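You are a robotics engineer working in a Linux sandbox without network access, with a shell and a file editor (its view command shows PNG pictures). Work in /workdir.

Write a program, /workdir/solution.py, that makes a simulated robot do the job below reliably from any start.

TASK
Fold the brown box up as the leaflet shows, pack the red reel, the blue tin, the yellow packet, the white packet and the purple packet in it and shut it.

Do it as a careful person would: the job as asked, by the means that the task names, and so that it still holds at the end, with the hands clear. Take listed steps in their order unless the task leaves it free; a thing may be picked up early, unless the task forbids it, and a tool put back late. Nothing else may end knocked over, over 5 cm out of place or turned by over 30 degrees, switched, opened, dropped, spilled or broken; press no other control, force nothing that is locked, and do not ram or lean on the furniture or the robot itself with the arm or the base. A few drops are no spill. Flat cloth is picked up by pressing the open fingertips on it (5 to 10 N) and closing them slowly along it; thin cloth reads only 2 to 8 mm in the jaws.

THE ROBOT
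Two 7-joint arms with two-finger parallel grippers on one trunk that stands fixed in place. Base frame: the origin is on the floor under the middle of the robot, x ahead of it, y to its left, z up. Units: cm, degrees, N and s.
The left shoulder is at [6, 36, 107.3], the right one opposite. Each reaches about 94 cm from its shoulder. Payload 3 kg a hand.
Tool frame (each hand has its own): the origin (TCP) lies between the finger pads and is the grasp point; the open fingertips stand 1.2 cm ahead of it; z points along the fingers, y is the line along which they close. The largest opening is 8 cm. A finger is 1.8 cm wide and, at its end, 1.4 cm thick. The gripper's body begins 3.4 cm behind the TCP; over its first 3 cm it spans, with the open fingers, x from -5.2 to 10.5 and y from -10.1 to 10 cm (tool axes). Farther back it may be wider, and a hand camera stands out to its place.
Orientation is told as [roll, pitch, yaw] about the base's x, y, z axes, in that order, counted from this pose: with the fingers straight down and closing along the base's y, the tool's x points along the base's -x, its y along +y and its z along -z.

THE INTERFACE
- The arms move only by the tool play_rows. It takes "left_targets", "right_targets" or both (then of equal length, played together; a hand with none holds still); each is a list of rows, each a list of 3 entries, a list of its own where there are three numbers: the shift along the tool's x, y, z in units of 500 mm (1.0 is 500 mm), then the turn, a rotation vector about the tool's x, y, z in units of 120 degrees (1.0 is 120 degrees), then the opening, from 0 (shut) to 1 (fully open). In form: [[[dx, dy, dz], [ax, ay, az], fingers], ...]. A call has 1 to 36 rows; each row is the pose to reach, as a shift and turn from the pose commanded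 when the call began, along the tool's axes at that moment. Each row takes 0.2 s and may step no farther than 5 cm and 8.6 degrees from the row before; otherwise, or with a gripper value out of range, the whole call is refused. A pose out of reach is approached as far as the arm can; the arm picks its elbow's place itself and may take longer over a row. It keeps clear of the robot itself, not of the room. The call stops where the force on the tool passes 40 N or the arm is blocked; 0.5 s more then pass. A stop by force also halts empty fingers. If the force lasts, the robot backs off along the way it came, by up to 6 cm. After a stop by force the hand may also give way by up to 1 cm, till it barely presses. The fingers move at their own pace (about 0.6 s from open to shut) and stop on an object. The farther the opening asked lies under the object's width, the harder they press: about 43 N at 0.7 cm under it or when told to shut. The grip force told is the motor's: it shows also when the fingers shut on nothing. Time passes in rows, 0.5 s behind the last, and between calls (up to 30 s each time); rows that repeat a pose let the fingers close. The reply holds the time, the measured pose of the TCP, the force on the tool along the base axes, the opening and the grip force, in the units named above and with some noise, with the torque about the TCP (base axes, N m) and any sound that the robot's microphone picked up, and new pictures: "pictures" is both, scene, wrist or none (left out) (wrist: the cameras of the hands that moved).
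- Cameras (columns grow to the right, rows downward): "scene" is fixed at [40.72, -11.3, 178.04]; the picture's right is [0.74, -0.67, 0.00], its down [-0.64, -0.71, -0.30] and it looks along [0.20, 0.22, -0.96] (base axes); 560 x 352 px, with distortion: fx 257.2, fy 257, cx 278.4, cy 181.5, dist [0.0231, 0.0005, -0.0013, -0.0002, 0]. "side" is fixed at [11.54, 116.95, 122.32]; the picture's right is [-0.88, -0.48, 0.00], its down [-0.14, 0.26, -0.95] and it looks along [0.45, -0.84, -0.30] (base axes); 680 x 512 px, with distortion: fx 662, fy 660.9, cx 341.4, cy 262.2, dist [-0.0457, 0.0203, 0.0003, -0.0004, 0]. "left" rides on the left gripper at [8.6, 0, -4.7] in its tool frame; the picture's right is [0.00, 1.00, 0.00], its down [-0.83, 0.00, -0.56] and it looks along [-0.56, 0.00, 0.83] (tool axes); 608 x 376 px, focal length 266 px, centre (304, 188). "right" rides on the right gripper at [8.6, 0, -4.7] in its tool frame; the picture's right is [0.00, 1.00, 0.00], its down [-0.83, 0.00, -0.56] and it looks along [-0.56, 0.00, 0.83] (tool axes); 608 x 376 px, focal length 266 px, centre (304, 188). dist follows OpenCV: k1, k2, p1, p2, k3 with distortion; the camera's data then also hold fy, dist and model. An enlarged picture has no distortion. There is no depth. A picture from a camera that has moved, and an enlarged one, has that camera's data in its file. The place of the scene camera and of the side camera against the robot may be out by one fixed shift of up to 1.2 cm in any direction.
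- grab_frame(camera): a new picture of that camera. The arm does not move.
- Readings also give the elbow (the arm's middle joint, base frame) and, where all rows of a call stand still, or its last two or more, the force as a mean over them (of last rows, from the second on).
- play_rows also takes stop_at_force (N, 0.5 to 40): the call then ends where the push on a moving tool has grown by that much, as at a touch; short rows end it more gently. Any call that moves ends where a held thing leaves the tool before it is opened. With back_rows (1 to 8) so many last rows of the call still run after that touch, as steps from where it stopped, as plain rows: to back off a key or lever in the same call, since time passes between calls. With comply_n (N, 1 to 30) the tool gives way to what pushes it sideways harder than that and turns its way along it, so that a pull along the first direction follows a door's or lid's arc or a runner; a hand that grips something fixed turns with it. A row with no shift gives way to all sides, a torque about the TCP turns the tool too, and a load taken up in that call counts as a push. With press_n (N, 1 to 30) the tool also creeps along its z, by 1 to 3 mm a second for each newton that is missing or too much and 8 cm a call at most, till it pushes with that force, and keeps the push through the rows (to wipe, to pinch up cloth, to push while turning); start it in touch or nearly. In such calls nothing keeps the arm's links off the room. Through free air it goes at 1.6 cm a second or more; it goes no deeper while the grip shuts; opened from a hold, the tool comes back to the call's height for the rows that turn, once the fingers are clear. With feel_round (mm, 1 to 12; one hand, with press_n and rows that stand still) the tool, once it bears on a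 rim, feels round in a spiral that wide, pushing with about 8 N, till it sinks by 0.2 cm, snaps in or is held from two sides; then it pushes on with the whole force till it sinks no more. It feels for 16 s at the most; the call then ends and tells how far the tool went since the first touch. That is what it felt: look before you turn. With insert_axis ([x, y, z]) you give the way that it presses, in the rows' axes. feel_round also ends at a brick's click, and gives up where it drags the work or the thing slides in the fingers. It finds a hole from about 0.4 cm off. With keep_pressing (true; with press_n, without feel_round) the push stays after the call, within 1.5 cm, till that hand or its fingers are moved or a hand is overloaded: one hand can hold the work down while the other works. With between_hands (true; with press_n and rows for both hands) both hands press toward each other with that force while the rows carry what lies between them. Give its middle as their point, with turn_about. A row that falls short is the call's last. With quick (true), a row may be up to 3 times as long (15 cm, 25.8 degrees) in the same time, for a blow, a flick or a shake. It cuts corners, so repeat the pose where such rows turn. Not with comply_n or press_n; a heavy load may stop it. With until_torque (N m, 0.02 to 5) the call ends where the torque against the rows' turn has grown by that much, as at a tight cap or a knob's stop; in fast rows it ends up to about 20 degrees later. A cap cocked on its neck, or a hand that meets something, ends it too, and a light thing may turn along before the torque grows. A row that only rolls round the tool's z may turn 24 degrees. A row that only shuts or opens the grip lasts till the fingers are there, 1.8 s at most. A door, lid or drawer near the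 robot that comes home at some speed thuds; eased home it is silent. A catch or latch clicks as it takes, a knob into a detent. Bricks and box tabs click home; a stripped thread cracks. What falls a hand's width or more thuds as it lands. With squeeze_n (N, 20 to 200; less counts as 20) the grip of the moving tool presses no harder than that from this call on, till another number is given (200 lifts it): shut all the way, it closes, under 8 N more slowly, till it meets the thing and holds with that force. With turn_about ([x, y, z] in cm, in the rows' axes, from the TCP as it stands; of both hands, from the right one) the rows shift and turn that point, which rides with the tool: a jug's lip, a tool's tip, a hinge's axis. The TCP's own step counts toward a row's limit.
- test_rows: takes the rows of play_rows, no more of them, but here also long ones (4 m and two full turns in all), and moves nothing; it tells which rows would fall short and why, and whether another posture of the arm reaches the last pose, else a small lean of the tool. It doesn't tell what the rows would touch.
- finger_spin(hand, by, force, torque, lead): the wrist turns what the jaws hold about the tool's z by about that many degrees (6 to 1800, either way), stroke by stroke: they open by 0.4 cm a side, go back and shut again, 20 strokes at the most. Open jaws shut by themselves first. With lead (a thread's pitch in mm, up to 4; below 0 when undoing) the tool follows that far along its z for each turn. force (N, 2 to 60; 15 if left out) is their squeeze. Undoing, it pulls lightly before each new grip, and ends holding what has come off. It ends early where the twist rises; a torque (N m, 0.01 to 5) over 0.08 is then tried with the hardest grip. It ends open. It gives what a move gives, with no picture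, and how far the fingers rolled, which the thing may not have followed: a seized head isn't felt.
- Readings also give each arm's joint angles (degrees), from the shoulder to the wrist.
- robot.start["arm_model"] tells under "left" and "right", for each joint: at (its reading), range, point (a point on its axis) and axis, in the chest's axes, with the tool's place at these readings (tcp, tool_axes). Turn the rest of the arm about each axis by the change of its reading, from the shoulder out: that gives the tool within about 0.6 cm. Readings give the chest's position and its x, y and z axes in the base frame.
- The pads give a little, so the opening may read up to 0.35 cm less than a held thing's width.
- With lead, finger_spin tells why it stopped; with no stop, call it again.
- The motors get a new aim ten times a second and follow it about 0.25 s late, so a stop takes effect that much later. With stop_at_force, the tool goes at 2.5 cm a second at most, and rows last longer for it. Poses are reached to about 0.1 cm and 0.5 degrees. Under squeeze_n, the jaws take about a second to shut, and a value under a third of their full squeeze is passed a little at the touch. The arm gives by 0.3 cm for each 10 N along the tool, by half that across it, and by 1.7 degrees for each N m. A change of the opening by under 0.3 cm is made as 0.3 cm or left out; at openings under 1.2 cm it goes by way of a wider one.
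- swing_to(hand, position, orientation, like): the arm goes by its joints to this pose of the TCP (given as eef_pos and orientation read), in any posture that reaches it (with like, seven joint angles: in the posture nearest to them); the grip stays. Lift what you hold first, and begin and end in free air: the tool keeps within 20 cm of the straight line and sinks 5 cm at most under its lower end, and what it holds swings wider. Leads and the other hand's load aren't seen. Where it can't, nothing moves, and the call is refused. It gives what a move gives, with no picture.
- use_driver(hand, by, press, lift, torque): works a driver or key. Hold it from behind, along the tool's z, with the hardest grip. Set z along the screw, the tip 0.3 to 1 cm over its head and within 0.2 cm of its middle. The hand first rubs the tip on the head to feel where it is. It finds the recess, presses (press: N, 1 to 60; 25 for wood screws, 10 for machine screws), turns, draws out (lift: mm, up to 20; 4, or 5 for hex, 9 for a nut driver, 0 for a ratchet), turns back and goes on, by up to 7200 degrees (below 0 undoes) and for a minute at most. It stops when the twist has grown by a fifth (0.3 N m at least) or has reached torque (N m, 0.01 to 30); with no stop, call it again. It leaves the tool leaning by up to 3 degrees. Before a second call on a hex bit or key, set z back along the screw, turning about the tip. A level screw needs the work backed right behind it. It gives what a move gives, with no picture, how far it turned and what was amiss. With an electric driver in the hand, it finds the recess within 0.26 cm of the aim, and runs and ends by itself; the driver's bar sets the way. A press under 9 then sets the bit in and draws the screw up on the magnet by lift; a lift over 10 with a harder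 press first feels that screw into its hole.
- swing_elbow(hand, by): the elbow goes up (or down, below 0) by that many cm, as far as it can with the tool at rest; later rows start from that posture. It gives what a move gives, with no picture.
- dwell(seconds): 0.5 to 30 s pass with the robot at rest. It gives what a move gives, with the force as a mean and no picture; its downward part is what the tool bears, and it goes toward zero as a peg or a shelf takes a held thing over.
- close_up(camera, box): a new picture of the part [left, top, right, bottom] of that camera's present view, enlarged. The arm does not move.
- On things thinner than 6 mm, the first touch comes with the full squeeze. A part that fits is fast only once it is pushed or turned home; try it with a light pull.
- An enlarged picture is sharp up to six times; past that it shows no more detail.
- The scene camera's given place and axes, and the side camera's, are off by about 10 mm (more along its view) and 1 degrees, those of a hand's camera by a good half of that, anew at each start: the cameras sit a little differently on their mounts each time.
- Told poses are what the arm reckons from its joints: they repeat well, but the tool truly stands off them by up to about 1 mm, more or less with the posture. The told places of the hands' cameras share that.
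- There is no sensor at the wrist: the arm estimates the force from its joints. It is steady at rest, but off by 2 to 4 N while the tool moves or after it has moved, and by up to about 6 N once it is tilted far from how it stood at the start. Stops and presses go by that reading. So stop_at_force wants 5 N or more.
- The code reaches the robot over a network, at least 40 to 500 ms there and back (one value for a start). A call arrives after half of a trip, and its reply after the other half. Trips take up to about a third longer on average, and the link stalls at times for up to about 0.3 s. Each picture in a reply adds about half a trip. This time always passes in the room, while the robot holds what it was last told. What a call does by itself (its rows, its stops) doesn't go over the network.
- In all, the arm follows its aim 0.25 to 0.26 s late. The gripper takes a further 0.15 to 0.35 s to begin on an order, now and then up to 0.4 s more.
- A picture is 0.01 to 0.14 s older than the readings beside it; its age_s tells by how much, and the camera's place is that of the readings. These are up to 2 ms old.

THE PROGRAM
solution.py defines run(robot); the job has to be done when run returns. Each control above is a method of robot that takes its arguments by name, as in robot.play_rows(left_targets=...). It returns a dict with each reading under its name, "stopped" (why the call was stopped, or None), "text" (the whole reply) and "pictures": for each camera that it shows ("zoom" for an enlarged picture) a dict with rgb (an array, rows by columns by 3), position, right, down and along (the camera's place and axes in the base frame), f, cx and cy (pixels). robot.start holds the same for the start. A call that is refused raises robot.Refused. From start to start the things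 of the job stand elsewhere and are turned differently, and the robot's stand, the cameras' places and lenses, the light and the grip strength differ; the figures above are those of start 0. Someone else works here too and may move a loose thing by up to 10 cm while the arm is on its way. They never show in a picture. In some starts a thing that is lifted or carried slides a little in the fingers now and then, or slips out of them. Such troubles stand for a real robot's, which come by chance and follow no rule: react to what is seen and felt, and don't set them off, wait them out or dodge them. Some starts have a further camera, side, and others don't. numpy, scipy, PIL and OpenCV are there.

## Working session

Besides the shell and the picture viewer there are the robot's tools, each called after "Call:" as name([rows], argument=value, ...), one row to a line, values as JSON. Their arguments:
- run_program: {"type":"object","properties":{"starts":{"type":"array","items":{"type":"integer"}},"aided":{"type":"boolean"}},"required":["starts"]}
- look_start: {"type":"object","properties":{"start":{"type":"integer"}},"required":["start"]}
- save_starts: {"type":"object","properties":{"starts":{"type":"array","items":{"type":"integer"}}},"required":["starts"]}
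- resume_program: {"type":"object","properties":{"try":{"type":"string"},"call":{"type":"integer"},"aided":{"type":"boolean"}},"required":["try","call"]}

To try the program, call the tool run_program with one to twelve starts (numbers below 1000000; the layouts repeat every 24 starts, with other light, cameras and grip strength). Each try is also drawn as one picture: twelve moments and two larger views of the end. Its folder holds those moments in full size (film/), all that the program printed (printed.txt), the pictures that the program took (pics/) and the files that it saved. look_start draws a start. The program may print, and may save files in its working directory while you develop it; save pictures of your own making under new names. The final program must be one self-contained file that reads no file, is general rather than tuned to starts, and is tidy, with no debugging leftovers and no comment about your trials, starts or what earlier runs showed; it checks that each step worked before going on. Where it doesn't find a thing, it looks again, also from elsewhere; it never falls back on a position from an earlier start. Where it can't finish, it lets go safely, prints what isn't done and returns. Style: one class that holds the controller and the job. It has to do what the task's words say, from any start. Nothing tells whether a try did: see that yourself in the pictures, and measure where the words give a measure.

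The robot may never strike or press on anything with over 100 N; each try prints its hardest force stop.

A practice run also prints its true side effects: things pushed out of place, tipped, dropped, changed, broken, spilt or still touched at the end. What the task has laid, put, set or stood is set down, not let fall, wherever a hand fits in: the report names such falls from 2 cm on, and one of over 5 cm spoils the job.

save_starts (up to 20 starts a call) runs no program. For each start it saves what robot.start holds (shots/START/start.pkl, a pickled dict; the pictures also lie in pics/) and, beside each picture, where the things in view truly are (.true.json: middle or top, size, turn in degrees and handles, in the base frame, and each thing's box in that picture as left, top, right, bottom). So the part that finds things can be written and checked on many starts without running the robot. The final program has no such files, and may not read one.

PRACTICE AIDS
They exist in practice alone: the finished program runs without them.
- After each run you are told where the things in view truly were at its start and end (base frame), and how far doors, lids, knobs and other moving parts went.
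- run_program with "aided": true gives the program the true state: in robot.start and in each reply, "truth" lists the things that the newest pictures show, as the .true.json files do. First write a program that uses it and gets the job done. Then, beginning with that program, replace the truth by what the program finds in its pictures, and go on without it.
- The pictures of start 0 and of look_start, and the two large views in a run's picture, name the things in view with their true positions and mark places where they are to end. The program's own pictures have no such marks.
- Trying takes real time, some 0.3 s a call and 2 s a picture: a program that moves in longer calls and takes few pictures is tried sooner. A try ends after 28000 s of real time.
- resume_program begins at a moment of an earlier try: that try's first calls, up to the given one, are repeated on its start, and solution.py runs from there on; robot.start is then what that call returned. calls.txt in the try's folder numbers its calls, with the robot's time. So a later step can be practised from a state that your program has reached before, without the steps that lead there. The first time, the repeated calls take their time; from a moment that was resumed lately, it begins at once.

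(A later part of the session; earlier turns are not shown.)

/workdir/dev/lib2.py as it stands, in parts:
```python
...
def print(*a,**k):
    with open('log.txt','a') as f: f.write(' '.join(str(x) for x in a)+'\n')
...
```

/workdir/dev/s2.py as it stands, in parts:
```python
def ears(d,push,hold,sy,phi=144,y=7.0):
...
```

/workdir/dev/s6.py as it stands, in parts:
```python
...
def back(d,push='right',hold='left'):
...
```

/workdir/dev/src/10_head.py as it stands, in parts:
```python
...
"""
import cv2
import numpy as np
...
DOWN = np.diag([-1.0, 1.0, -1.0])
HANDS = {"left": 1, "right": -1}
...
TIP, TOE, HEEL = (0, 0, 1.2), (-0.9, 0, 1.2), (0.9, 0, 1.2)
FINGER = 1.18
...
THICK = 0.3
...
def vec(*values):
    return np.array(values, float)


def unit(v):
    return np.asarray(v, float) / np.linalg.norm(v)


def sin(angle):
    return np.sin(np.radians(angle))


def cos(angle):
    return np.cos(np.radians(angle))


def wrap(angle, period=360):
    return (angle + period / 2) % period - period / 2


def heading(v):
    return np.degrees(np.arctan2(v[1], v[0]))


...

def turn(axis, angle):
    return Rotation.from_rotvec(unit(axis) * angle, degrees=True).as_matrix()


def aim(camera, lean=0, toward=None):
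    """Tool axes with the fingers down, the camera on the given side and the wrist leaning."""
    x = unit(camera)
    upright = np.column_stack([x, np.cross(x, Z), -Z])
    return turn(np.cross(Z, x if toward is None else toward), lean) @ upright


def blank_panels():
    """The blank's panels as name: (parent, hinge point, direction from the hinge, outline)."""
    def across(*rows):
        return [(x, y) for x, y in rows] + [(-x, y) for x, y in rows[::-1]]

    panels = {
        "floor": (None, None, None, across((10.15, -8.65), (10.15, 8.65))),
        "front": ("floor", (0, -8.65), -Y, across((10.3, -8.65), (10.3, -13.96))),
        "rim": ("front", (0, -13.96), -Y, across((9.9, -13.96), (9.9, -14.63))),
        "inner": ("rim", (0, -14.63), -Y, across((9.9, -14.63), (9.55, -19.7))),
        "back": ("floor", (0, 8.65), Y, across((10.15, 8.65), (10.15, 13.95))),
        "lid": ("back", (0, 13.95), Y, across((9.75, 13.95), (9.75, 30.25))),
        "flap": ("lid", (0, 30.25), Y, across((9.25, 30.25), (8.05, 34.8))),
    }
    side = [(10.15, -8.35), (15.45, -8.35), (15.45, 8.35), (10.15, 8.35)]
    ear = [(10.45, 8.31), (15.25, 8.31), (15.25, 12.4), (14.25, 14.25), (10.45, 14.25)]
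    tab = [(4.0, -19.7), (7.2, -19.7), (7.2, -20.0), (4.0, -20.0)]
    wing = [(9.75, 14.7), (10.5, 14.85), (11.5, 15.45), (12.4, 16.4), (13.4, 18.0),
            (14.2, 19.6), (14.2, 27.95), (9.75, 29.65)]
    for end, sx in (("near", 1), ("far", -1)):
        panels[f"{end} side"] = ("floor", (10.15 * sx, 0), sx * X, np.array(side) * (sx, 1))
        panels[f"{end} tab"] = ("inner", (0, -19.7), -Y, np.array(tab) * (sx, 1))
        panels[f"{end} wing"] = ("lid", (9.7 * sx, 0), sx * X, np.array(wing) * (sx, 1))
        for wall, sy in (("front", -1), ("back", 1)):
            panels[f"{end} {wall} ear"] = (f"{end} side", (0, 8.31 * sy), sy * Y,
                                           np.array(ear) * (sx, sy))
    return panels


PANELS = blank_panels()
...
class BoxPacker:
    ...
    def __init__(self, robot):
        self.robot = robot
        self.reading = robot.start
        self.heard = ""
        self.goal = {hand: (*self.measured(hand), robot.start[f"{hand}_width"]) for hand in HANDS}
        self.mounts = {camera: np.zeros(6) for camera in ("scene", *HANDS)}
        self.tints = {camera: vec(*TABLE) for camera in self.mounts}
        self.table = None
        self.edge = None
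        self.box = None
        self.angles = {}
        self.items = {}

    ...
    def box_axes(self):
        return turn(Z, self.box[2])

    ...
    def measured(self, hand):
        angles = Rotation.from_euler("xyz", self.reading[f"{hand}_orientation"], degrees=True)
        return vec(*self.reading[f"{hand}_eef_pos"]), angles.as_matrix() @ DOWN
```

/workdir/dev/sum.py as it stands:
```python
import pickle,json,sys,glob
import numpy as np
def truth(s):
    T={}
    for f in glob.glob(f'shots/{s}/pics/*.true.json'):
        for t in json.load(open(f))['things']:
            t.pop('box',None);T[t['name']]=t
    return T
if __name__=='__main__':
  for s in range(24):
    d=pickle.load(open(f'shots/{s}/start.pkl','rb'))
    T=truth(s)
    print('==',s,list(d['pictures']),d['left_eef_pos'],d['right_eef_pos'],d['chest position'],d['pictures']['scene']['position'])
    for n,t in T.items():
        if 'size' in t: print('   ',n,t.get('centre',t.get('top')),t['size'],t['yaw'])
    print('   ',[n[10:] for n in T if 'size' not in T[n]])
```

View /tmp/o.png

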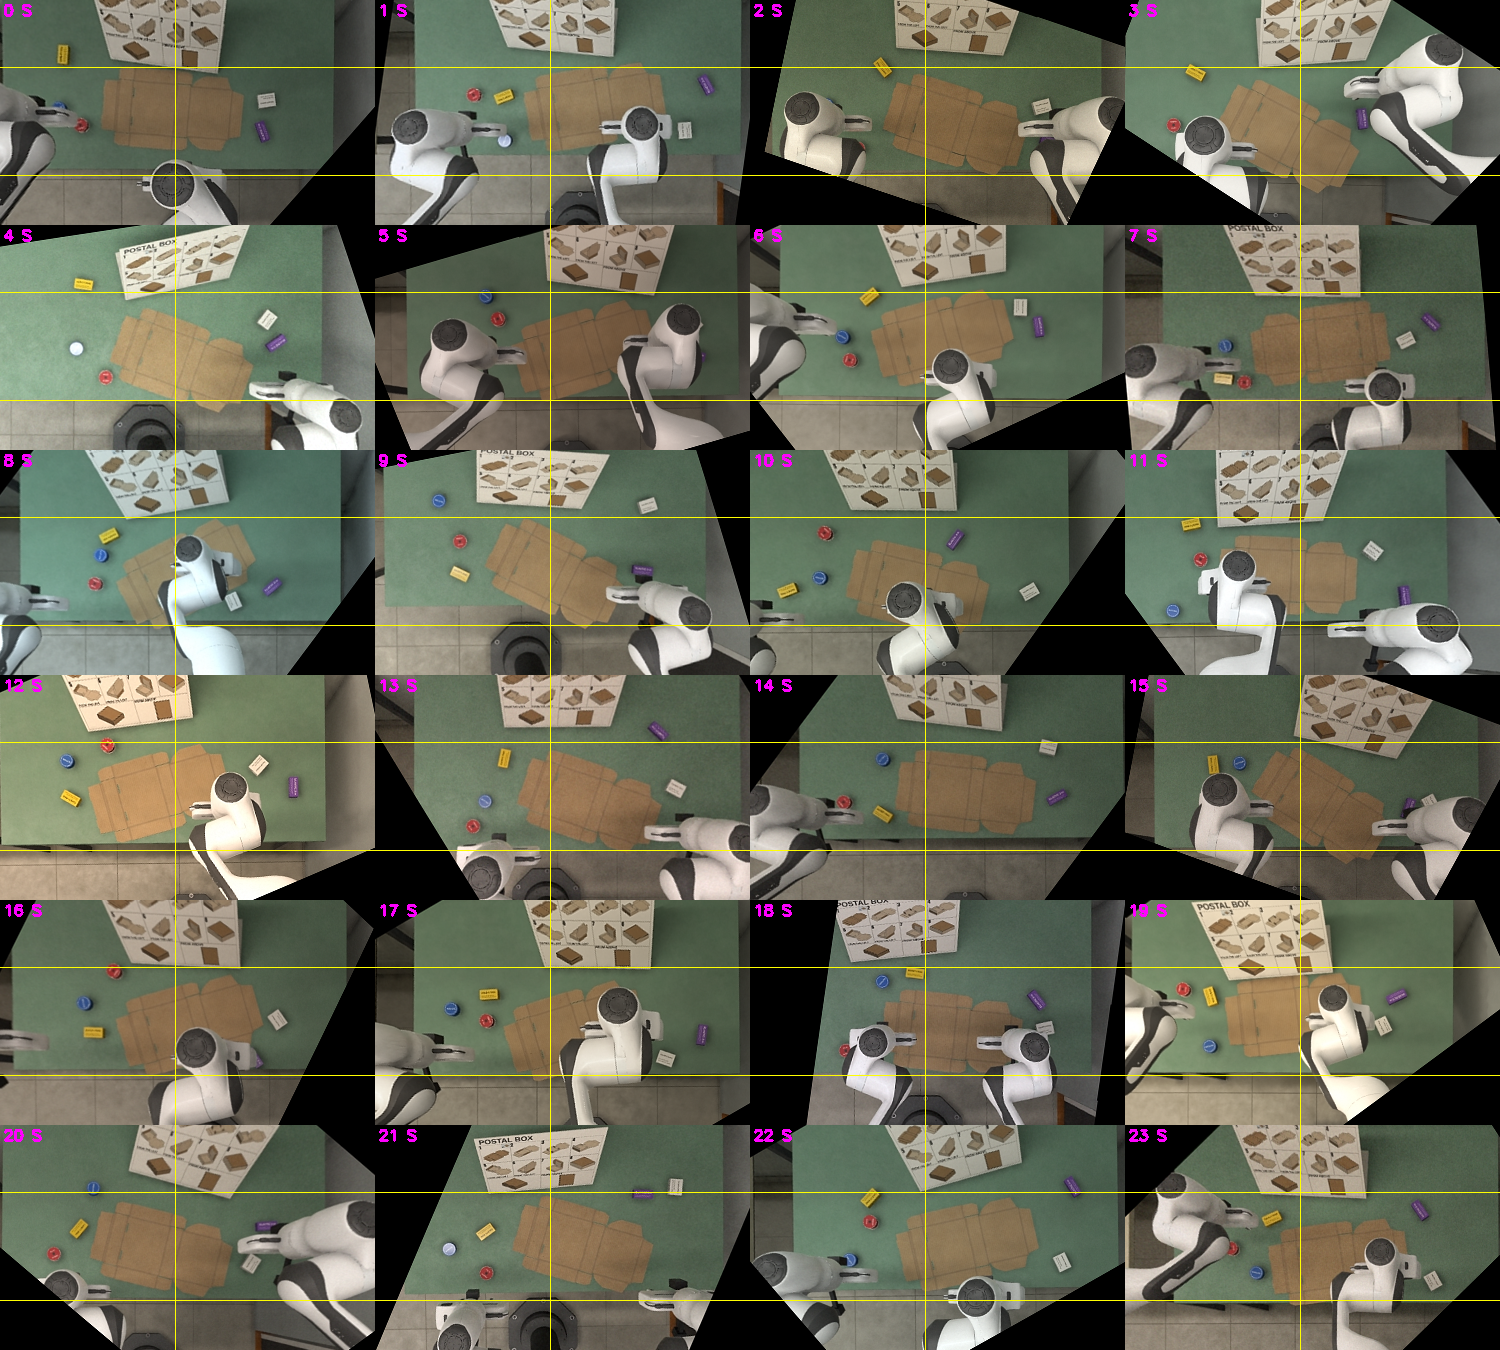

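```bash
cd /workdir; cut -c1-170 runs/029_start18/log.txt | tail -60; sed -n 165,176p runs/029_start18/calls.txt; echo; cut -c1-170 runs/034_start18/log.txt | head -34; grep -n "heard" runs/*/log.txt | cut -c1-200 | head; python3 - <<'E'
import sys; sys.path.insert(0,'dev')
from sum import truth
print(truth(3)['leaflet'])
import pickle
print({tuple(pickle.load(open(f'shots/{s}/start.pkl','rb'))['chest position']) for s in range(24)})
print({tuple(pickle.load(open(f'shots/{s}/start.pkl','rb'))['arm_model']['left']['point'][0]) for s in range(24)})
E
```

```text
#1 start: [50.8, 5.4, 74.1] -180.0 0 BaWa=0 FrWa=0 InWa=-0 lBaEa=84 lFrEa=85 lLiWi=1 Li=-0 rFrEa=84 WaTo=0
  #3 elbow left [ -36.3   -7.1   40.4  163.2   68.1   43.  -145.7] -> [-105.   30.   96.  169.   15.   19. -110.] got [-104.6, 30.1, 96.0, 169.0, 14.1, 19.1, -109.7] sw 3
  #5  r at [0.02 9.98 0.3 ] err [ 0.03 -0.02  0.9 ] F [ 5.6  6.1 22.9] w 7.8 sw 35
#8 rest: [51.0, 5.5, 74.1] -180.0 0 BaWa=-0 InWa=1 lBaEa=84 lSi=79 Li=0 rBaEa=83 rFrEa=84 rSi=78 WaTo=1
  #11 85 l at [  0.06 -10.82  10.13] err [ 0.07 -0.02  0.05] F [-3.1 -1.   2.9] w 5.47 sw 17
#12 : [51.0, 5.5, 74.1] -180.0 0 BaWa=-0 FrWa=82 InWa=4 lBaEa=84 lFrEa=88 Li=0 rBaEa=83 rFrEa=88 WaTo=5
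  #13 hands 1.0 apart in row 17 of 18
  #14 hands 1.0 apart in row 0 of 4
  #14 (91, 100) l at [-0.01 -4.62  6.31] err [-0.02 -0.07  1.19] F [ 9.  -5.3 31. ] w 5.62 sw 23
#15 : [51.0, 5.5, 74.1] -180.0 0 BaWa=-0 FrWa=95 InWa=40 lBaEa=84 lFrEa=118 Li=0 rBaEa=83 rFrEa=121 WaTo=40
#17 : [51.0, 5.5, 74.1] -180.0 0 BaWa=-0 FrWa=94 InWa=43 lBaEa=84 lFrEa=119 Li=0 rBaEa=83 rFrEa=122 WaTo=43
  #18 hands 1.3 apart in row 0 of 5
  #18 (86, 85) l at [-0.03 -5.06  6.51] err [-0.02  0.08  0.13] F [-0.4  0.1  1.6] w 5.5 sw 21
#19 : [51.0, 5.5, 74.1] -180.0 0 BaWa=-0 FrWa=91 InWa=37 lBaEa=84 lFrEa=101 Li=0 rBaEa=83 rFrEa=102 WaTo=44
  #20 (80, 75) l at [-0.   -6.15  7.48] err [ 0.01 -0.05  0.13] F [-1.3  2.4  3.6] w 5.5 sw 20
#21 : [51.0, 5.5, 74.1] -180.0 0 BaWa=-0 FrWa=84 InWa=33 lBaEa=84 lFrEa=88 Li=0 rBaEa=83 rFrEa=88 WaTo=39
  #22 (72, 65) l at [ 0.01 -7.89  8.52] err [ 0.02 -0.08  0.08] F [-0.3  0.5  1.5] w 5.47 sw 19
#23 : [51.0, 5.5, 74.1] -180.0 0 BaWa=-0 FrWa=76 InWa=29 lBaEa=84 lFrEa=86 Li=0 rBaEa=83 rFrEa=86 WaTo=33
  #26 (72, 80) l at [-0.   -6.97  7.49] err [ 0.01 -0.02  0.09] F [-2.6 -1.1  4.6] w 5.5 sw 20
#27 : [51.0, 5.5, 74.1] -180.0 0 BaWa=-0 FrWa=77 InWa=35 lBaEa=84 lFrEa=87 Li=0 rBaEa=83 rFrEa=87 WaTo=41
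  #28 (72, 95) l at [-0.01 -6.49  6.61] err [-0.   -0.01  0.2 ] F [-0.5  0.1  5.9] w 5.52 sw 21
#29 : [51.0, 5.5, 74.1] -180.0 0 BaWa=-0 FrWa=77 InWa=41 lBaEa=84 lFrEa=87 Li=0 rBaEa=83 rFrEa=87 WaTo=50
  #30 (75, 110) l at [ 0.01 -5.83  5.88] err [0.01 0.19 0.5 ] F [ 1.   3.4 16. ] w 5.59 sw 22
#31 : [51.0, 5.5, 74.1] -180.0 0 BaWa=-0 FrWa=84 InWa=60 lBaEa=84 lFrEa=95 Li=0 rBaEa=83 rFrEa=95 WaTo=41
  #33 hands 1.3 apart in row 0 of 10
#34 alone: [51.0, 5.5, 74.1] -180.0 0 FrWa=84 InWa=63 lFrEa=94 lSi=83 Li=-0 LiFl=0 rFrEa=94 rSi=83 WaTo=41
  #35 (80, 118) l at [-0.02 -5.68  4.78] err [-0.03  0.03  0.15] F [-0.7  3.   5.1] w 5.5 sw 9
#36 : [51.0, 5.6, 74.1] -180.0 0 FrWa=88 InWa=67 lFrEa=91 lSi=84 Li=-0 LiFl=0 rFrEa=91 rSi=84 WaTo=49
  #37 (82, 125) l at [-0.01 -5.65  4.35] err [-0.02  0.04  0.19] F [1.6 1.  6.5] w 5.5 sw 2
#38 : [51.0, 5.6, 74.1] -180.0 0 FrWa=90 InWa=75 lFrEa=93 lSi=84 Li=-0 LiFl=0 rFrEa=93 rSi=84 WaTo=48
  #40 140 l at [-0.08 -6.01  3.73] err [-0.08 -0.04  0.46] F [-0.2 -1.8 10.7] w 3.14 sw 2
#41 : [51.0, 5.8, 74.1] -180.0 0 FrWa=91 InWa=88 lFrEa=93 lSi=85 Li=-1 LiFl=0 rFrEa=93 rSi=85 WaTo=46
  #42 155 l at [-0.14 -6.65  3.13] err [-0.14  0.02  0.49] F [-0.8 -1.   5.5] w 2.21 sw 2
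#43 : [51.0, 5.5, 74.1] -180.0 0 FrWa=90 InWa=107 lFrEa=91 lSi=86 Li=-1 LiFl=0 rFrEa=91 rSi=86 WaTo=47
  #44 ! stopped in row 1 (left hand): the held thing left the tool; the commanded pose is now the measured one
TROUBLE blocked
  #44  l at [-0.04 -7.81  2.8 ] err [0. 0. 0.] F [ 0.5 -0.3  2.6] w 2.47 sw 2
  #44  r at [-0.01 22.    9.35] err [-0.01  0.   -0.05] F [ 0.8 -0.8 -0.6] w 7.82 sw 30
#45 trouble: [51.0, 5.6, 74.2] -180.0 0 FrWa=90 InWa=106 lFrEa=91 lSi=86 Li=-1 LiFl=0 rFrEa=91 rSi=86 WaTo=46
165 278.4 s close_up
166 280.1 s play_rows
167 280.2 s grab_frame
168 282.1 s play_rows
169 282.2 s grab_frame
170 283.4 s play_rows
171 283.5 s grab_frame
172 283.6 s close_up

#1 start: [51.0, 5.6, 74.2] -180.0 0 FrWa=90 InWa=106 lSi=86 rFrEa=91 rSi=86 WaTo=46
  #2  l at [-0.06 -7.86  2.26] err [-0.06  0.03  0.26] F [ 1.4 -1.1  8.3] w 1.97 sw 2
#3 : [51.1, 5.6, 74.1] -180.0 0 InWa=113 rFrEa=90 WaTo=50
  #4  l at [-0.03 -7.81  1.45] err [-0.03 -0.01  0.05] F [ 1.5 -1.6  5.9] w 2.11 sw 2
#5 : [51.1, 5.6, 74.1] -180.0 0 InWa=118 WaTo=46
  #6 (-7.7, 0.2, 2.8) l at [-0.09 -7.5   1.23] err [-0.08  0.2   1.03] F [ 6.1  0.2 26. ] w 2.9 sw 1
#7 : [51.1, 5.6, 74.1] -180.0 0 InWa=88 lSi=88 rFrEa=90 rSi=88 WaTo=69
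  #8 (-7.5, -0.1, 2.8) l at [-0.11 -7.43  1.01] err [-0.1   0.07  1.11] F [ 7.1 -2.2 28.4] w 2.88 sw 1
#9 : [51.1, 5.6, 74.1] -180.0 0 InWa=68 lSi=89 rSi=89 WaTo=89
  #11 (-7.5, 1.7, 2.8) l at [ 0.04 -7.5   1.66] err [ 0.04 -0.   -0.04] F [-0.8  0.5  1.7] w 2.74 sw 2
#12 : [51.0, 5.6, 74.4] -180.0 1 BaWa=2 FrWa=88 InWa=86 lSi=88 rFrEa=90 rSi=88 WaTo=73
  #13 (-7.8, 1.7, 2.0) l at [-0.   -7.81  1.66] err [ 0.   -0.01 -0.04] F [1.  1.3 1.9] w 1.87 sw 2
#14 : [51.1, 5.5, 74.3] -180.0 1 InWa=96
  #15 (-8.1, 1.7, 1.4) l at [-0.01 -8.08  1.68] err [-0.01  0.02 -0.02] F [-0.5  2.2  1.7] w 1.42 sw 2
#16 : [51.1, 5.5, 74.2] -180.0 0 FrWa=89 InWa=104 Li=-1 WaTo=69
  #17 (-8.1, 0.8, 1.4) l at [-0.09 -8.09  1.22] err [-0.08  0.01  0.42] F [ 0.6 -0.9 11.4] w 1.44 sw 1
#18 : [51.1, 5.6, 74.1] -180.0 0 WaTo=71
  #19 (-8.1, 0.2, 1.4) l at [-0.1  -8.08  1.22] err [-0.09  0.02  1.02] F [ 6.4 -3.7 26.6] w 1.44 sw 1
#20 : [51.1, 5.6, 74.1] -180.0 0 InWa=103
  #21 (-8.0, -0.2, 1.4) l at [-0.12 -8.05  1.21] err [-0.11 -0.06  1.41] F [ 9.7 -7.7 36.6] w 1.46 sw 1
#22 : [51.1, 5.5, 74.1] -180.0 0 
  #23 (-8.3, -0.2, 0) l at [-0.16 -8.23  1.21] err [-0.15  0.07  1.41] F [ 6.  -1.8 31.7] w 1.13 sw 1
#24 : [51.1, 5.5, 74.2] -180.0 0 BaWa=1 InWa=107 WaTo=70
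#28 open: [51.2, 5.5, 74.1] -180.0 0 WaTo=71
#30 free: [51.2, 5.5, 74.1] -180.0 0 
  #33 elbow left [ 47.1  31.4  12.4 108.1  -9.4  41.4  64.9] -> [ 16.  43.  47. 106. -41.  50.  84.] got [16.2, 42.6, 47.1, 106.0, -40.3, 49.6, 83.4] sw 30 in 1.9s None
#36 seesaw: [50.9, 5.5, 75.4] 180.0 14 lBaEa=83 lLiWi=1 rBaEa=82
#40 rest on finger: [50.9, 5.5, 74.5] 179.0 4 
  #41  l at [-1.08 23.96  0.34] err [-0.07  0.16  0.94] F [ 3.5 -5.6 20.2] w 4.03 sw 32
#42 held: [50.9, 5.4, 74.2] 179.0 0 lLiWi=16 Li=0
  #43 115 r at [-8.44 23.74  3.75] err [-0.17 -0.06  0.19] F [-4.1  0.6 -0.3] w 4.13 sw 45
  #43  l at [-1.08 23.96  0.34] err [-0.07  0.16  0.94] F [ 3.3 -5.4 20.1] w 4.03 sw 32
#44 : [50.9, 5.4, 74.2] 179.0 0 lLiWi=102
#48 off: [50.9, 5.5, 74.1] 179.0 0 lLiWi=58
runs/035_start18/log.txt:2:  #3 ! heard: click, click
runs/036_start18/log.txt:3:  #5 ! heard: click, click
runs/037_start18/log.txt:3:  #5 ! heard: click, click
runs/038_start18/log.txt:3:  #5 ! heard: click, click
runs/039_start18/log.txt:3:  #5 ! heard: click, click
{'name': 'leaflet', 'centre': [98.5, -2.8, 87.3], 'size': [42.0, 19.3, 26.5], 'yaw': -85.0, 'tilt': 0, 'foot_top_z': [74.0, 100.5]}
{(-0.01, 0.0, 107.31), (0.0, 0.0, 107.29), (-0.0, 0.01, 107.3), (0.01, -0.01, 107.29), (-0.01, 0.02, 107.28), (0.01, -0.02, 107.31), (-0.0, 0.01, 107.29), (-0.01, 0.0, 107.28), (-0.01, 0.01, 107.31), (-0.01, 0.01, 107.3), (-0.02, -0.0, 107.31), (0.0, -0.03, 107.31), (0.0, 0.0, 107.31), (-0.0, 0.0, 107.3), (0.01, -0.0, 107.29), (0.01, -0.0, 107.28), (0.02, 0.01, 107.3), (0.01, 0.01, 107.29), (-0.01, 0.01, 107.29), (-0.02, 0.01, 107.3)}
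{(6.0, 36.0, 0.0)}
```

```bash
cd /workdir
python3 - <<'E'
import re
p='dev/src/10_head.py'; s=open(p).read()
s=s.replace('''def turn(axis, angle):''','''def raised(out, angle):
    """The level direction `out`, swung up by an angle."""
    return cos(angle) * out + sin(angle) * Z


def sweep(start, end, step=8):
    return np.linspace(start, end, int(abs(end - start) / step) + 2)[1:]


def turn(axis, angle):''')
s=s.replace('''def blank_panels():''','''def attitude(hand, axes):
    """Tool axes as (lean about x, lean about y, yaw), the yaw within that hand's range."""
    axis = np.cross(Z, -axes[:, 2])
    size = max(np.linalg.norm(axis), 1e-9)
    lean = axis / size * np.degrees(np.arctan2(size, -axes[2, 2]))
    upright = Rotation.from_rotvec(-lean, degrees=True).as_matrix() @ axes @ DOWN
    middle = -75 * HANDS[hand]
    return vec(*lean[:2], middle + wrap(heading(upright[:, 0]) - middle))


def blend(hand, start, end, share):
    """The pose part of the way between two poses."""
    first, last = attitude(hand, start[1]), attitude(hand, end[1])
    *lean, yaw = first + share * (last - first)
    axes = Rotation.from_rotvec([*lean, 0], degrees=True).as_matrix() @ turn(Z, yaw) @ DOWN
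    return start[0] + share * (end[0] - start[0]), axes, start[2] + share * (end[2] - start[2])


def blank_panels():''')
s=s.replace('''        self.reading = robot.start
        self.heard = ""
''','''        self.reading = robot.start
        self.arms = robot.start["arm_model"]
        self.heard = ""
        self.carrying = False
''')
open(p,'w').write(s)
E
cat > dev/src/20_motion.py <<'E'

    # ---------------------------------------------------------------- moving

    def call(self, control, **arguments):
        reply = getattr(self.robot, control)(**arguments)
        self.reading = {**self.reading, **reply}
        self.heard += reply["text"]
        return reply

    def wait(self, seconds):
        self.call("dwell", seconds=seconds)

    def plan_rows(self, paths, step):
        """Splits the hands' waypoints into rows, which slow down toward the last waypoint."""
        now, rows = {hand: self.goal[hand] for hand in paths}, []
        count = max(map(len, paths.values()))
        for index in range(count):
            aims = {hand: tuple(old if new is None else new
                                for new, old in zip(path[min(index, len(path) - 1)], now[hand]))
                    for hand, path in paths.items()}
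            way = max(np.linalg.norm(aims[h][0] - now[h][0]) for h in paths)
            twist = max(np.linalg.norm(attitude(h, aims[h][1]) - attitude(h, now[h][1]))
                        for h in paths)
            parts = max(1, int(np.ceil(max(way / step, twist / 7.5) - 1e-6)))
            tail = [0.0]
            if index == count - 1 and way / parts > 1:
                for stride in (0.25, 0.55, 1.0, 1.6, 2.4):
                    if stride < way / parts and tail[-1] * way + stride < way - 0.3:
                        tail.append(tail[-1] + stride / way)
            steady = np.linspace(0, 1 - tail[-1], int(np.ceil(parts * (1 - tail[-1]))) + 1)
            for share in (*steady[1:-1], *(1 - np.array(tail[::-1]))):
                rows.append({hand: blend(hand, now[hand], aims[hand], share) for hand in paths})
            now = aims
        return rows

    def relative(self, hand, pose):
        """A pose as a row of play_rows."""
        position, axes, _ = self.goal[hand]
        twist = Rotation.from_matrix(axes.T @ pose[1]).as_rotvec(degrees=True)
        return [((pose[0] - position) @ axes / 50).tolist(), (twist / 120).tolist(),
                float(np.clip(pose[2] / 8, 0, 1))]

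    def move(self, paths, step=3.0, hold=0, **options):
        """Takes the hands through their waypoints together; tells if a touch ended it early."""
        rows = self.plan_rows(paths, step)
        rows += rows[-1:] * hold
        for first in range(0, len(rows), 36):
            batch = rows[first:first + 36]
            targets = {f"{hand}_targets": [self.relative(hand, row[hand]) for row in batch]
                       for hand in paths}
            reply = self.call("play_rows", **targets, **options)
            self.goal.update(batch[-1])
            short = "out of reach" in reply["text"]
            if not (short or reply["stopped"]):
                continue
            for hand in paths:
                self.goal[hand] = (*self.measured(hand), self.goal[hand][2])
            if "held thing" in reply["text"] and not short:
                if self.carrying:
                    raise RuntimeError("the thing slipped out of the fingers")
                for hand in paths:
                    self.goal[hand] = (*self.measured(hand), reply[f"{hand}_width"])
                return self.move({hand: [rows[-1][hand]] for hand in paths}, step, hold, **options)
            if short or "stop_at_force" not in options:
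                raise RuntimeError("a pose is out of reach" if short else "a hand was stopped")
            return True
        return False

    def go(self, hand, *poses, **options):
        return self.move({hand: poses}, **options)

    def grip(self, hand, opening, **options):
        self.go(hand, (None, None, opening), hold=4, **options)

    def above(self, pose, height=12):
        """The pose, lifted so that its TCP is at least that high over the table."""
        return vec(*pose[0][:2], max(pose[0][2], self.table + height)), pose[1], pose[2]

    def lift(self, *hands, height=12, step=3.0):
        self.move({hand: [self.above(self.goal[hand], height)] for hand in hands}, step)

    def travel(self, height=12, **poses):
        """Takes the hands up, round by their own sides, and down to the poses."""
        paths = {}
        for hand, pose in poses.items():
            start, end = self.above(self.goal[hand], height), self.above(pose, height)
            middle, side = blend(hand, start, end, 0.5), HANDS[hand]
            if np.linalg.norm(attitude(hand, start[1]) - attitude(hand, end[1])) > 40:
                middle[0][1] += side * np.clip(17 - side * (middle[0][1] - self.box[1]), 0, 13)
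            paths[hand] = [start, middle, end]
            if self.elbow_angle(hand, self.reading[f"{hand}_joint angles"]) < -10:
                self.go(hand, start)
                self.spread_elbow(hand)
        self.move(paths, step=4)
        for hand in poses:
            self.spread_elbow(hand)
        lower = {hand: [pose] for hand, pose in poses.items() if pose[0][2] < self.table + height}
        if lower:
            self.move(lower)

    # ---------------------------------------------------------------- the arms' posture

    def shoulder(self, hand):
        return np.add(self.reading["chest position"], self.arms[hand]["point"][0])

    def linkage(self, hand, joints):
        """The TCP, the tool's axes and the joints' places at the given joint angles."""
        arm = self.arms[hand]
        axes, origin, points = np.eye(3), vec(*self.reading["chest position"]), []
        for axis, point, change in zip(arm["axis"], np.array(arm["point"]),
                                       np.subtract(joints, arm["at"])):
            points.append(axes @ point + origin)
            bend = turn(axis, change)
            axes, origin = axes @ bend, origin + axes @ (point - bend @ point)
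        return axes @ arm["tcp"] + origin, axes @ np.transpose(arm["tool_axes"]), points

    def elbow_angle(self, hand, joints):
        """How far the elbow is swung outward from straight up."""
        _, shoulder, _, elbow, wrist, *_ = self.linkage(hand, joints)[2]
        along, upper = unit(wrist - shoulder), elbow - shoulder
        left = unit(np.cross(Z, along))
        return HANDS[hand] * heading((upper @ np.cross(along, left), upper @ left))

    def spread_elbow(self, hand):
        """Swings the elbow outward, where the arms stay out of each other's way."""
        joints = vec(*self.reading[f"{hand}_joint angles"])
        if 12 < self.elbow_angle(hand, joints) < 55 and joints[1] > 0:
            return
        position, axes = self.measured(hand)

        def misses(trial):
            tcp, tool, _ = self.linkage(hand, trial)
            twist = Rotation.from_matrix(tool @ axes.T).as_rotvec(degrees=True)
            return [*(tcp - position), *(twist / 2), (self.elbow_angle(hand, trial) - 30) / 10]

        low, high = np.transpose(self.arms[hand]["range"])
        seed = np.clip([-40, 40, 70, joints[3], -45, *joints[5:]], low + 6, high - 6)
        like = least_squares(misses, seed, bounds=(low + 5, high - 5), max_nfev=40).x
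        try:
            self.call("swing_to", hand=hand, position=position.tolist(), like=like.tolist(),
                      orientation=self.reading[f"{hand}_orientation"])
        except self.robot.Refused:
            return
        self.goal[hand] = (*self.measured(hand), self.goal[hand][2])
E
cat > dev/src/50_fold.py <<'E'

    # ---------------------------------------------------------------- folding

    def pin(self, point, axes, opening, depth):
        """The pose in which the fingertips press on card at a point; below 0 they hover."""
        return self.pose(vec(*point[:2], THICK - depth + 0.9 * abs(axes[2, 0])), axes, opening)

    def ramp(self, hinge, out, opening, radius, angle, gap=None):
        """The pose in which slanted fingers bear a panel from below, at that angle."""
        at = TOE
        if angle > 145:
            at, radius = HEEL, radius - 1.8 + min(1, (angle - 145) / 12)
        if gap is None:
            gap = 0.8 * np.tan(np.radians(max(55 - angle, 0)))
        point = hinge + radius * raised(out, angle) + (THICK / 2 + gap) * raised(out, angle - 90)
        return self.pose(point, aim(out, 35), opening, at)

    def crease(self, name, hinge, width, top, opening, pin):
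        """Bends a panel to `top` and holds it there, as card springs about halfway back.

        One hand pins the blank down while the other comes from below, beyond the table's edge.
        A panel on the far side is first lifted off the table by tipping the blank over the edge.
        """
        out = PANELS[name][2]
        push, hold = ("left", "right") if name.startswith("near") else ("right", "left")
        ramp, radius = partial(self.ramp, vec(*hinge, THICK / 2), out, opening), width - 0.8
        start = max(self.angles.get(name, 0) - 20, 0)
        if name.startswith("far") and start < 25:
            start = np.degrees(np.arcsin(1.6 / radius))
            under = ramp(radius, start)
            ready = (under[0] + 2.5 * self.box_axes() @ out, *under[1:])
            lever = partial(self.pin, (width - 1.8 - hinge[0], hinge[1]), aim(X), opening)
            self.travel(**{push: self.above(ready, 4), hold: lever(-0.7)})
            self.move({push: [ready], hold: [lever(1.25)]}, step=0.5, hold=1)
            self.go(push, under, step=0.6, hold=1)
            self.go(hold, lever(-1), self.above(lever(-1), 3), pin(-2), pin(-0.7), step=1.2)
            approach = []
        else:
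            gap = None if start else 1.4
            approach = [ramp(radius + 2.5, start, gap), ramp(radius, start, gap)]
            self.travel(**{push: self.above(approach[0], 4), hold: pin(-0.7)})
        self.go(hold, pin(0.95), step=0.4, hold=1)
        self.go(push, *approach, *(ramp(radius, a) for a in sweep(start, top)), step=0.7, hold=1)
        if top > 145:
            self.go(push, (2 * self.goal[push][0] - self.measured(push)[0], None, None), hold=2)
        self.wait(5)
        loose = top / 2 - 5
        self.go(push, *(ramp(radius, a) for a in sweep(top, loose)), step=1.2)
        clear = ramp(radius + 2.5, loose)
        self.move({push: [clear, self.above(clear)], hold: [pin(-0.7), self.above(pin(0))]})

    def fold_side(self, name):
        out = PANELS[name][2]
        self.crease(name, 10.15 * out[:2], 5.3, 141, 8, partial(self.pin, -3 * out, aim(-out), 8))

    def fold_wing(self, name):
        out = PANELS[name][2]
        self.crease(name, (9.7 * out[0], 23.8), 4.5, 162, 4,
                    partial(self.pin, (-out[0], 23.8), aim(-out, 12), 4))

    def fold_flap(self, name):
        self.crease(name, (self.overhang(33) + 2.3, 30.25), 4.55, 135, 0,
                    partial(self.pin, (-1, 22), aim(-Y, 12), 8))

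    def fold_ear(self, name):
        """Swings an ear inward with one finger, then pinches it against its side wall."""
        parent, _, along, _ = PANELS[name]
        out, wall = PANELS[parent][2], self.angles[parent]
        push, hold, top = ("left", "right", 144) if "front" in name else ("right", "left", 160)
        up, inward = raised(out, wall), raised(out, wall + 90)
        axes = turn(np.cross(Z, out), 90 - wall) @ aim(along, 25)
        hinge = 10.15 * out + 8.31 * along + THICK / 2 * Z
        side = np.sign(axes[:, 1] @ inward)

        def behind(angle, opening=4.5, height=3.5, gap=0):
            point = (hinge + height * up + 3.4 * (cos(angle) * along + sin(angle) * inward)
                     + (THICK / 2 + gap) * (sin(angle) * along - cos(angle) * inward))
            face = opening / 2 + FINGER * np.clip((100 - angle) / 20, 0, 1)
            return self.pose(point, axes, opening, (-0.9, side * face, 1.2))

        def pinched(angle):
            return behind(angle, 3.4 * sin(angle) + THICK / 2 * (1 + abs(cos(angle))))

        pin = partial(self.pin, -7 * along, aim(X * HANDS[hold]), 8)
        self.travel(**{push: self.above(behind(0, gap=1.2), 10), hold: pin(-0.7)})
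        self.go(hold, pin(0.8), step=0.4, hold=1)
        self.go(push, behind(0, gap=1.2))
        self.go(push, *map(behind, (0, 15, 30, 45, 60, 75, 90, 102)), step=0.9)
        for angle in range(112, top, 16):
            self.go(push, pinched(angle), step=0.4, hold=1)
        self.go(push, pinched(top), step=0.3, hold=3)
        self.wait(4.5)
        self.go(push, pinched(top - 20), pinched(112), step=0.4, hold=1)
        self.go(push, behind(102), behind(85), behind(65), behind(65, height=7), step=1.2)
        self.move({push: [self.above(self.goal[push])], hold: [pin(-0.7), self.above(pin(0))]})

    def roll_front(self, _):
        """Raises the front wall and rolls the inner wall over the ears."""
        hinge, side = vec(0, -8.65, THICK / 2), np.sign(aim(X)[:, 1] @ Y)

        def behind(wall, bend, lean=25, opening=5.5, radius=4.5, gap=0):
            along, under = raised(-Y, wall + bend), raised(-Y, wall + bend - 90)
            closing = raised(Y, lean)
            point = (hinge + 5.31 * raised(-Y, wall) + radius * along + (THICK / 2 + gap) * under
                     + 0.67 * raised(-Y, wall + np.clip(bend - 13, bend / 2, 90))
                     - FINGER * (closing if closing @ under < 0 else along))
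            if opening is None:
                opening = point[1] + 8.8 + 0.06 * (90 - wall)
            return self.pose(point, aim(X, lean, -Y), opening, (0, side * opening / 2, 1.2))

        pin = partial(self.pin, (0, 10), aim(-X), 8)
        ramp = partial(self.ramp, hinge + 12.4 * X, -Y, 8)
        self.travel(left=self.above(ramp(13, 0, 1.3), 5), right=pin(-0.7))
        self.go("right", pin(0.9), step=0.4, hold=1)
        self.go("left", ramp(13, 0, 1.3), ramp(10, 0, 1.3), *(ramp(10, a) for a in sweep(0, 75)),
                step=1, hold=3)
        self.go("left", *(ramp(10, a) for a in sweep(75, 40)), ramp(14, 25), step=1.5)
        self.travel(left=behind(20, 0, opening=0, radius=8, gap=0.6))
        self.go("left", *(behind(a, 0, opening=0, gap=np.interp(a, (20, 60), (0.6, 0)))
                          for a in (20, 25, 35, 45, 55, 65, 75)), behind(85, 0), step=1)
        self.go("left", *(behind(92, bend) for bend in range(0, 91, 10)), step=0.7)
        self.go("left", behind(91, 100), step=0.5, hold=2)
        self.wait(4)
        for wall, bend in ((86, 85), (80, 75), (72, 65), (72, 80), (72, 95), (75, 110)):
            self.go("left", behind(wall, bend), step=0.5, hold=2)
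        self.go("right", pin(-0.6), self.pose((0, 12, 5.4), aim(-X)),
                self.pose((0, 22, 9.4), aim(-X)))
        self.go("left", behind(80, 118, 12), step=0.5, hold=2)
        self.go("left", behind(82, 125, 0), step=0.5, hold=2)
        for bends in ((132, 140), (147, 155)):
            self.go("left", *(behind(np.interp(bend, (110, 140, 180), (79, 85, 90)), bend, 0, None)
                              for bend in bends), step=0.6, hold=1)
        self.latch_front()

    def latch_front(self):
        """Squares the rim with the palm and pinches the inner wall till its tabs click home."""
        def astride(y, height, opening):
            self.go("left", self.pose((0, y, height), aim(X), opening), step=0.25, hold=3)

        self.heard = ""
        astride(-7.9, 2.0, 1.9)
        astride(-7.8, 1.4, 2.1)
        astride(-7.7, 0.2, 2.8)
        astride(-7.5, -0.1, 2.8)
        self.wait(3)
        for _ in range(3):
            astride(-7.5, 1.7, 2.8)
            astride(-8.1, 1.7, 1.4)
            astride(-8.1, 0.2, 1.4)
            astride(-8.3, 0.2, 0)
            self.grip("left", 3)
            astride(-8.32, 1.8, 3)
            astride(-8.25, -0.1, 3)
            if self.heard.count("click") >= 2:
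                break
        self.lift("left", step=1)

    def raise_back(self, _):
        """Lifts the lid by its end, then pushes the back wall upright from behind."""
        hinge = vec(self.overhang(30) + 3, 8.65, THICK / 2)

        def behind(angle, radius, depth=0, lean=35):
            axes = aim(Y, lean)
            point = hinge + radius * raised(Y, angle) + THICK / 2 * raised(Y, angle - 90)
            return self.pose(point + depth * axes[:, 2], axes, 0, TOE)

        self.travel(left=self.pose((0, -8.32, 7), aim(X), 3),
                    right=self.above(behind(0, 24.3, 1.6), 4))
        self.go("left", self.pose((0, -8.32, 2.6), aim(X)), step=0.8)
        self.grip("left", 0)
        self.go("right", behind(0, 24.3, 1.6), behind(0, 22.1, 1.6),
                *(behind(a, 21.5, 1.2 + 0.04 * a) for a in (3, 8, 15)), step=0.8, hold=1)
        self.go("right", *(behind(a, 21.5, 1.2 + 0.04 * a) for a in (22, 30, 38, 46, 54)),
                behind(62, 17.5), behind(70, 17.5), step=1.3, hold=1)
        self.go("right", *(self.pose((hinge[0], y, z), aim(Y, 42), 0, TOE)
                           for y, z in ((13, 15), (12.4, 9), (12.3, 3.7))), step=1.2, hold=1)
        self.go("right", *(behind(a, 4.6, lean=42) for a in (55, 65, 75, 85, 94)), step=0.7, hold=1)
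        self.wait(5)
        self.go("right", *(self.pose((hinge[0], y, z), aim(Y, 42), 0, TOE)
                           for y, z in ((13.5, 4.7), (22.5, 7.7))), step=1.5)
        self.grip("left", 4)
        self.lift("left")

    def shut(self, _):
        """Lowers the lid with one hand; the other backs the front wall and tucks the flap in."""
        def on_lid(wall, lid, radius, gap=0):
            point = (vec(0, 8.65, THICK / 2) + 5.3 * raised(Y, wall) + radius * raised(Y, wall + lid)
                     + (THICK / 2 + gap) * raised(Y, wall + lid - 90))
            return self.pose(point, aim(Y, np.clip(176 - wall - lid, 0, 35)), 6, TOE)

        def in_front(y, height, at=TOE):
            return self.pose((0, y, height), aim(-Y, 35), 5, at)

        lid = self.angles["lid"] + 5
        self.travel(left=in_front(-10, 4.8), right=on_lid(30, lid - 20, 8))
        self.go("left", in_front(-8.8, 4.8), step=0.4)
        self.go("right", *(on_lid(wall, lid, 3) for wall in range(40, 91, 10)), step=1.2, hold=1)
        self.go("right", on_lid(90, 42, 3.5), step=1, hold=1)
        self.go("right", on_lid(90, 55, 3.7), on_lid(90, 68, 4), step=0.5, hold=1)
        self.go("left", in_front(-11, 5.5), in_front(-11, 8.6), in_front(-7, 8.6), step=0.6, hold=1)
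        self.move({"left": [in_front(-7.4, 7.2)], "right": [on_lid(90, 79, 4.2)]}, step=0.3, hold=1)
        self.go("left", in_front(-11, 9), step=0.6)
        self.go("right", on_lid(90, 84, 5), on_lid(90, 90, 5.5), on_lid(90, 90, 6, -0.4),
                step=0.3, hold=2)
        self.go("left", in_front(-6, 9, HEEL), in_front(-6, 5.0, HEEL), step=0.5, hold=2)
        self.wait(6)
        self.lift("left", "right", height=14, step=1)
E
sed -i 's/^import cv2$/from functools import partial\n\nimport cv2/' dev/src/10_head.py; head -16 dev/src/10_head.py
```

```text
"""Folds the mailer box, packs five small things into it and shuts it.

Lengths are in cm and angles in degrees. The box frame has its origin on the table under the
middle of the box's floor, +y toward the lid and +x toward the robot once the blank is laid out.
A pose is a tuple (TCP position, tool axes, opening) in the base frame; None in a waypoint keeps
that entry as it is.
"""
from functools import partial

import cv2
import numpy as np
from scipy import ndimage
from scipy.optimize import least_squares, linear_sum_assignment
from scipy.spatial.transform import Rotation

X, Y, Z = np.eye(3)
```

```bash
cd /workdir; ls -la dev/src; wc -l dev/src/*; tail -30 dev/src/50_fold.py
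```

```text
total 48
drwxr-xr-x 2 agent agent  4096 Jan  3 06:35 .
drwxr-xr-x 3 agent agent  4096 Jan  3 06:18 ..
-rw-r--r-- 1 agent agent  7167 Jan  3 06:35 10_head.py
-rw-r--r-- 1 agent agent  7297 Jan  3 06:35 20_motion.py
-rw-r--r-- 1 agent agent  9225 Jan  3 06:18 30_vision.py
-rw-r--r-- 1 agent agent 11282 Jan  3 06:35 50_fold.py
  191 dev/src/10_head.py
  144 dev/src/20_motion.py
  166 dev/src/30_vision.py
  207 dev/src/50_fold.py
  708 total
        self.wait(5)
        self.go("right", *(self.pose((hinge[0], y, z), aim(Y, 42), 0, TOE)
                           for y, z in ((13.5, 4.7), (22.5, 7.7))), step=1.5)
        self.grip("left", 4)
        self.lift("left")

    def shut(self, _):
        """Lowers the lid with one hand; the other backs the front wall and tucks the flap in."""
        def on_lid(wall, lid, radius, gap=0):
            point = (vec(0, 8.65, THICK / 2) + 5.3 * raised(Y, wall) + radius * raised(Y, wall + lid)
                     + (THICK / 2 + gap) * raised(Y, wall + lid - 90))
            return self.pose(point, aim(Y, np.clip(176 - wall - lid, 0, 35)), 6, TOE)

        def in_front(y, height, at=TOE):
            return self.pose((0, y, height), aim(-Y, 35), 5, at)

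        lid = self.angles["lid"] + 5
        self.travel(left=in_front(-10, 4.8), right=on_lid(30, lid - 20, 8))
        self.go("left", in_front(-8.8, 4.8), step=0.4)
        self.go("right", *(on_lid(wall, lid, 3) for wall in range(40, 91, 10)), step=1.2, hold=1)
        self.go("right", on_lid(90, 42, 3.5), step=1, hold=1)
        self.go("right", on_lid(90, 55, 3.7), on_lid(90, 68, 4), step=0.5, hold=1)
        self.go("left", in_front(-11, 5.5), in_front(-11, 8.6), in_front(-7, 8.6), step=0.6, hold=1)
        self.move({"left": [in_front(-7.4, 7.2)], "right": [on_lid(90, 79, 4.2)]}, step=0.3, hold=1)
        self.go("left", in_front(-11, 9), step=0.6)
        self.go("right", on_lid(90, 84, 5), on_lid(90, 90, 5.5), on_lid(90, 90, 6, -0.4),
                step=0.3, hold=2)
        self.go("left", in_front(-6, 9, HEEL), in_front(-6, 5.0, HEEL), step=0.5, hold=2)
        self.wait(6)
        self.lift("left", "right", height=14, step=1)
```

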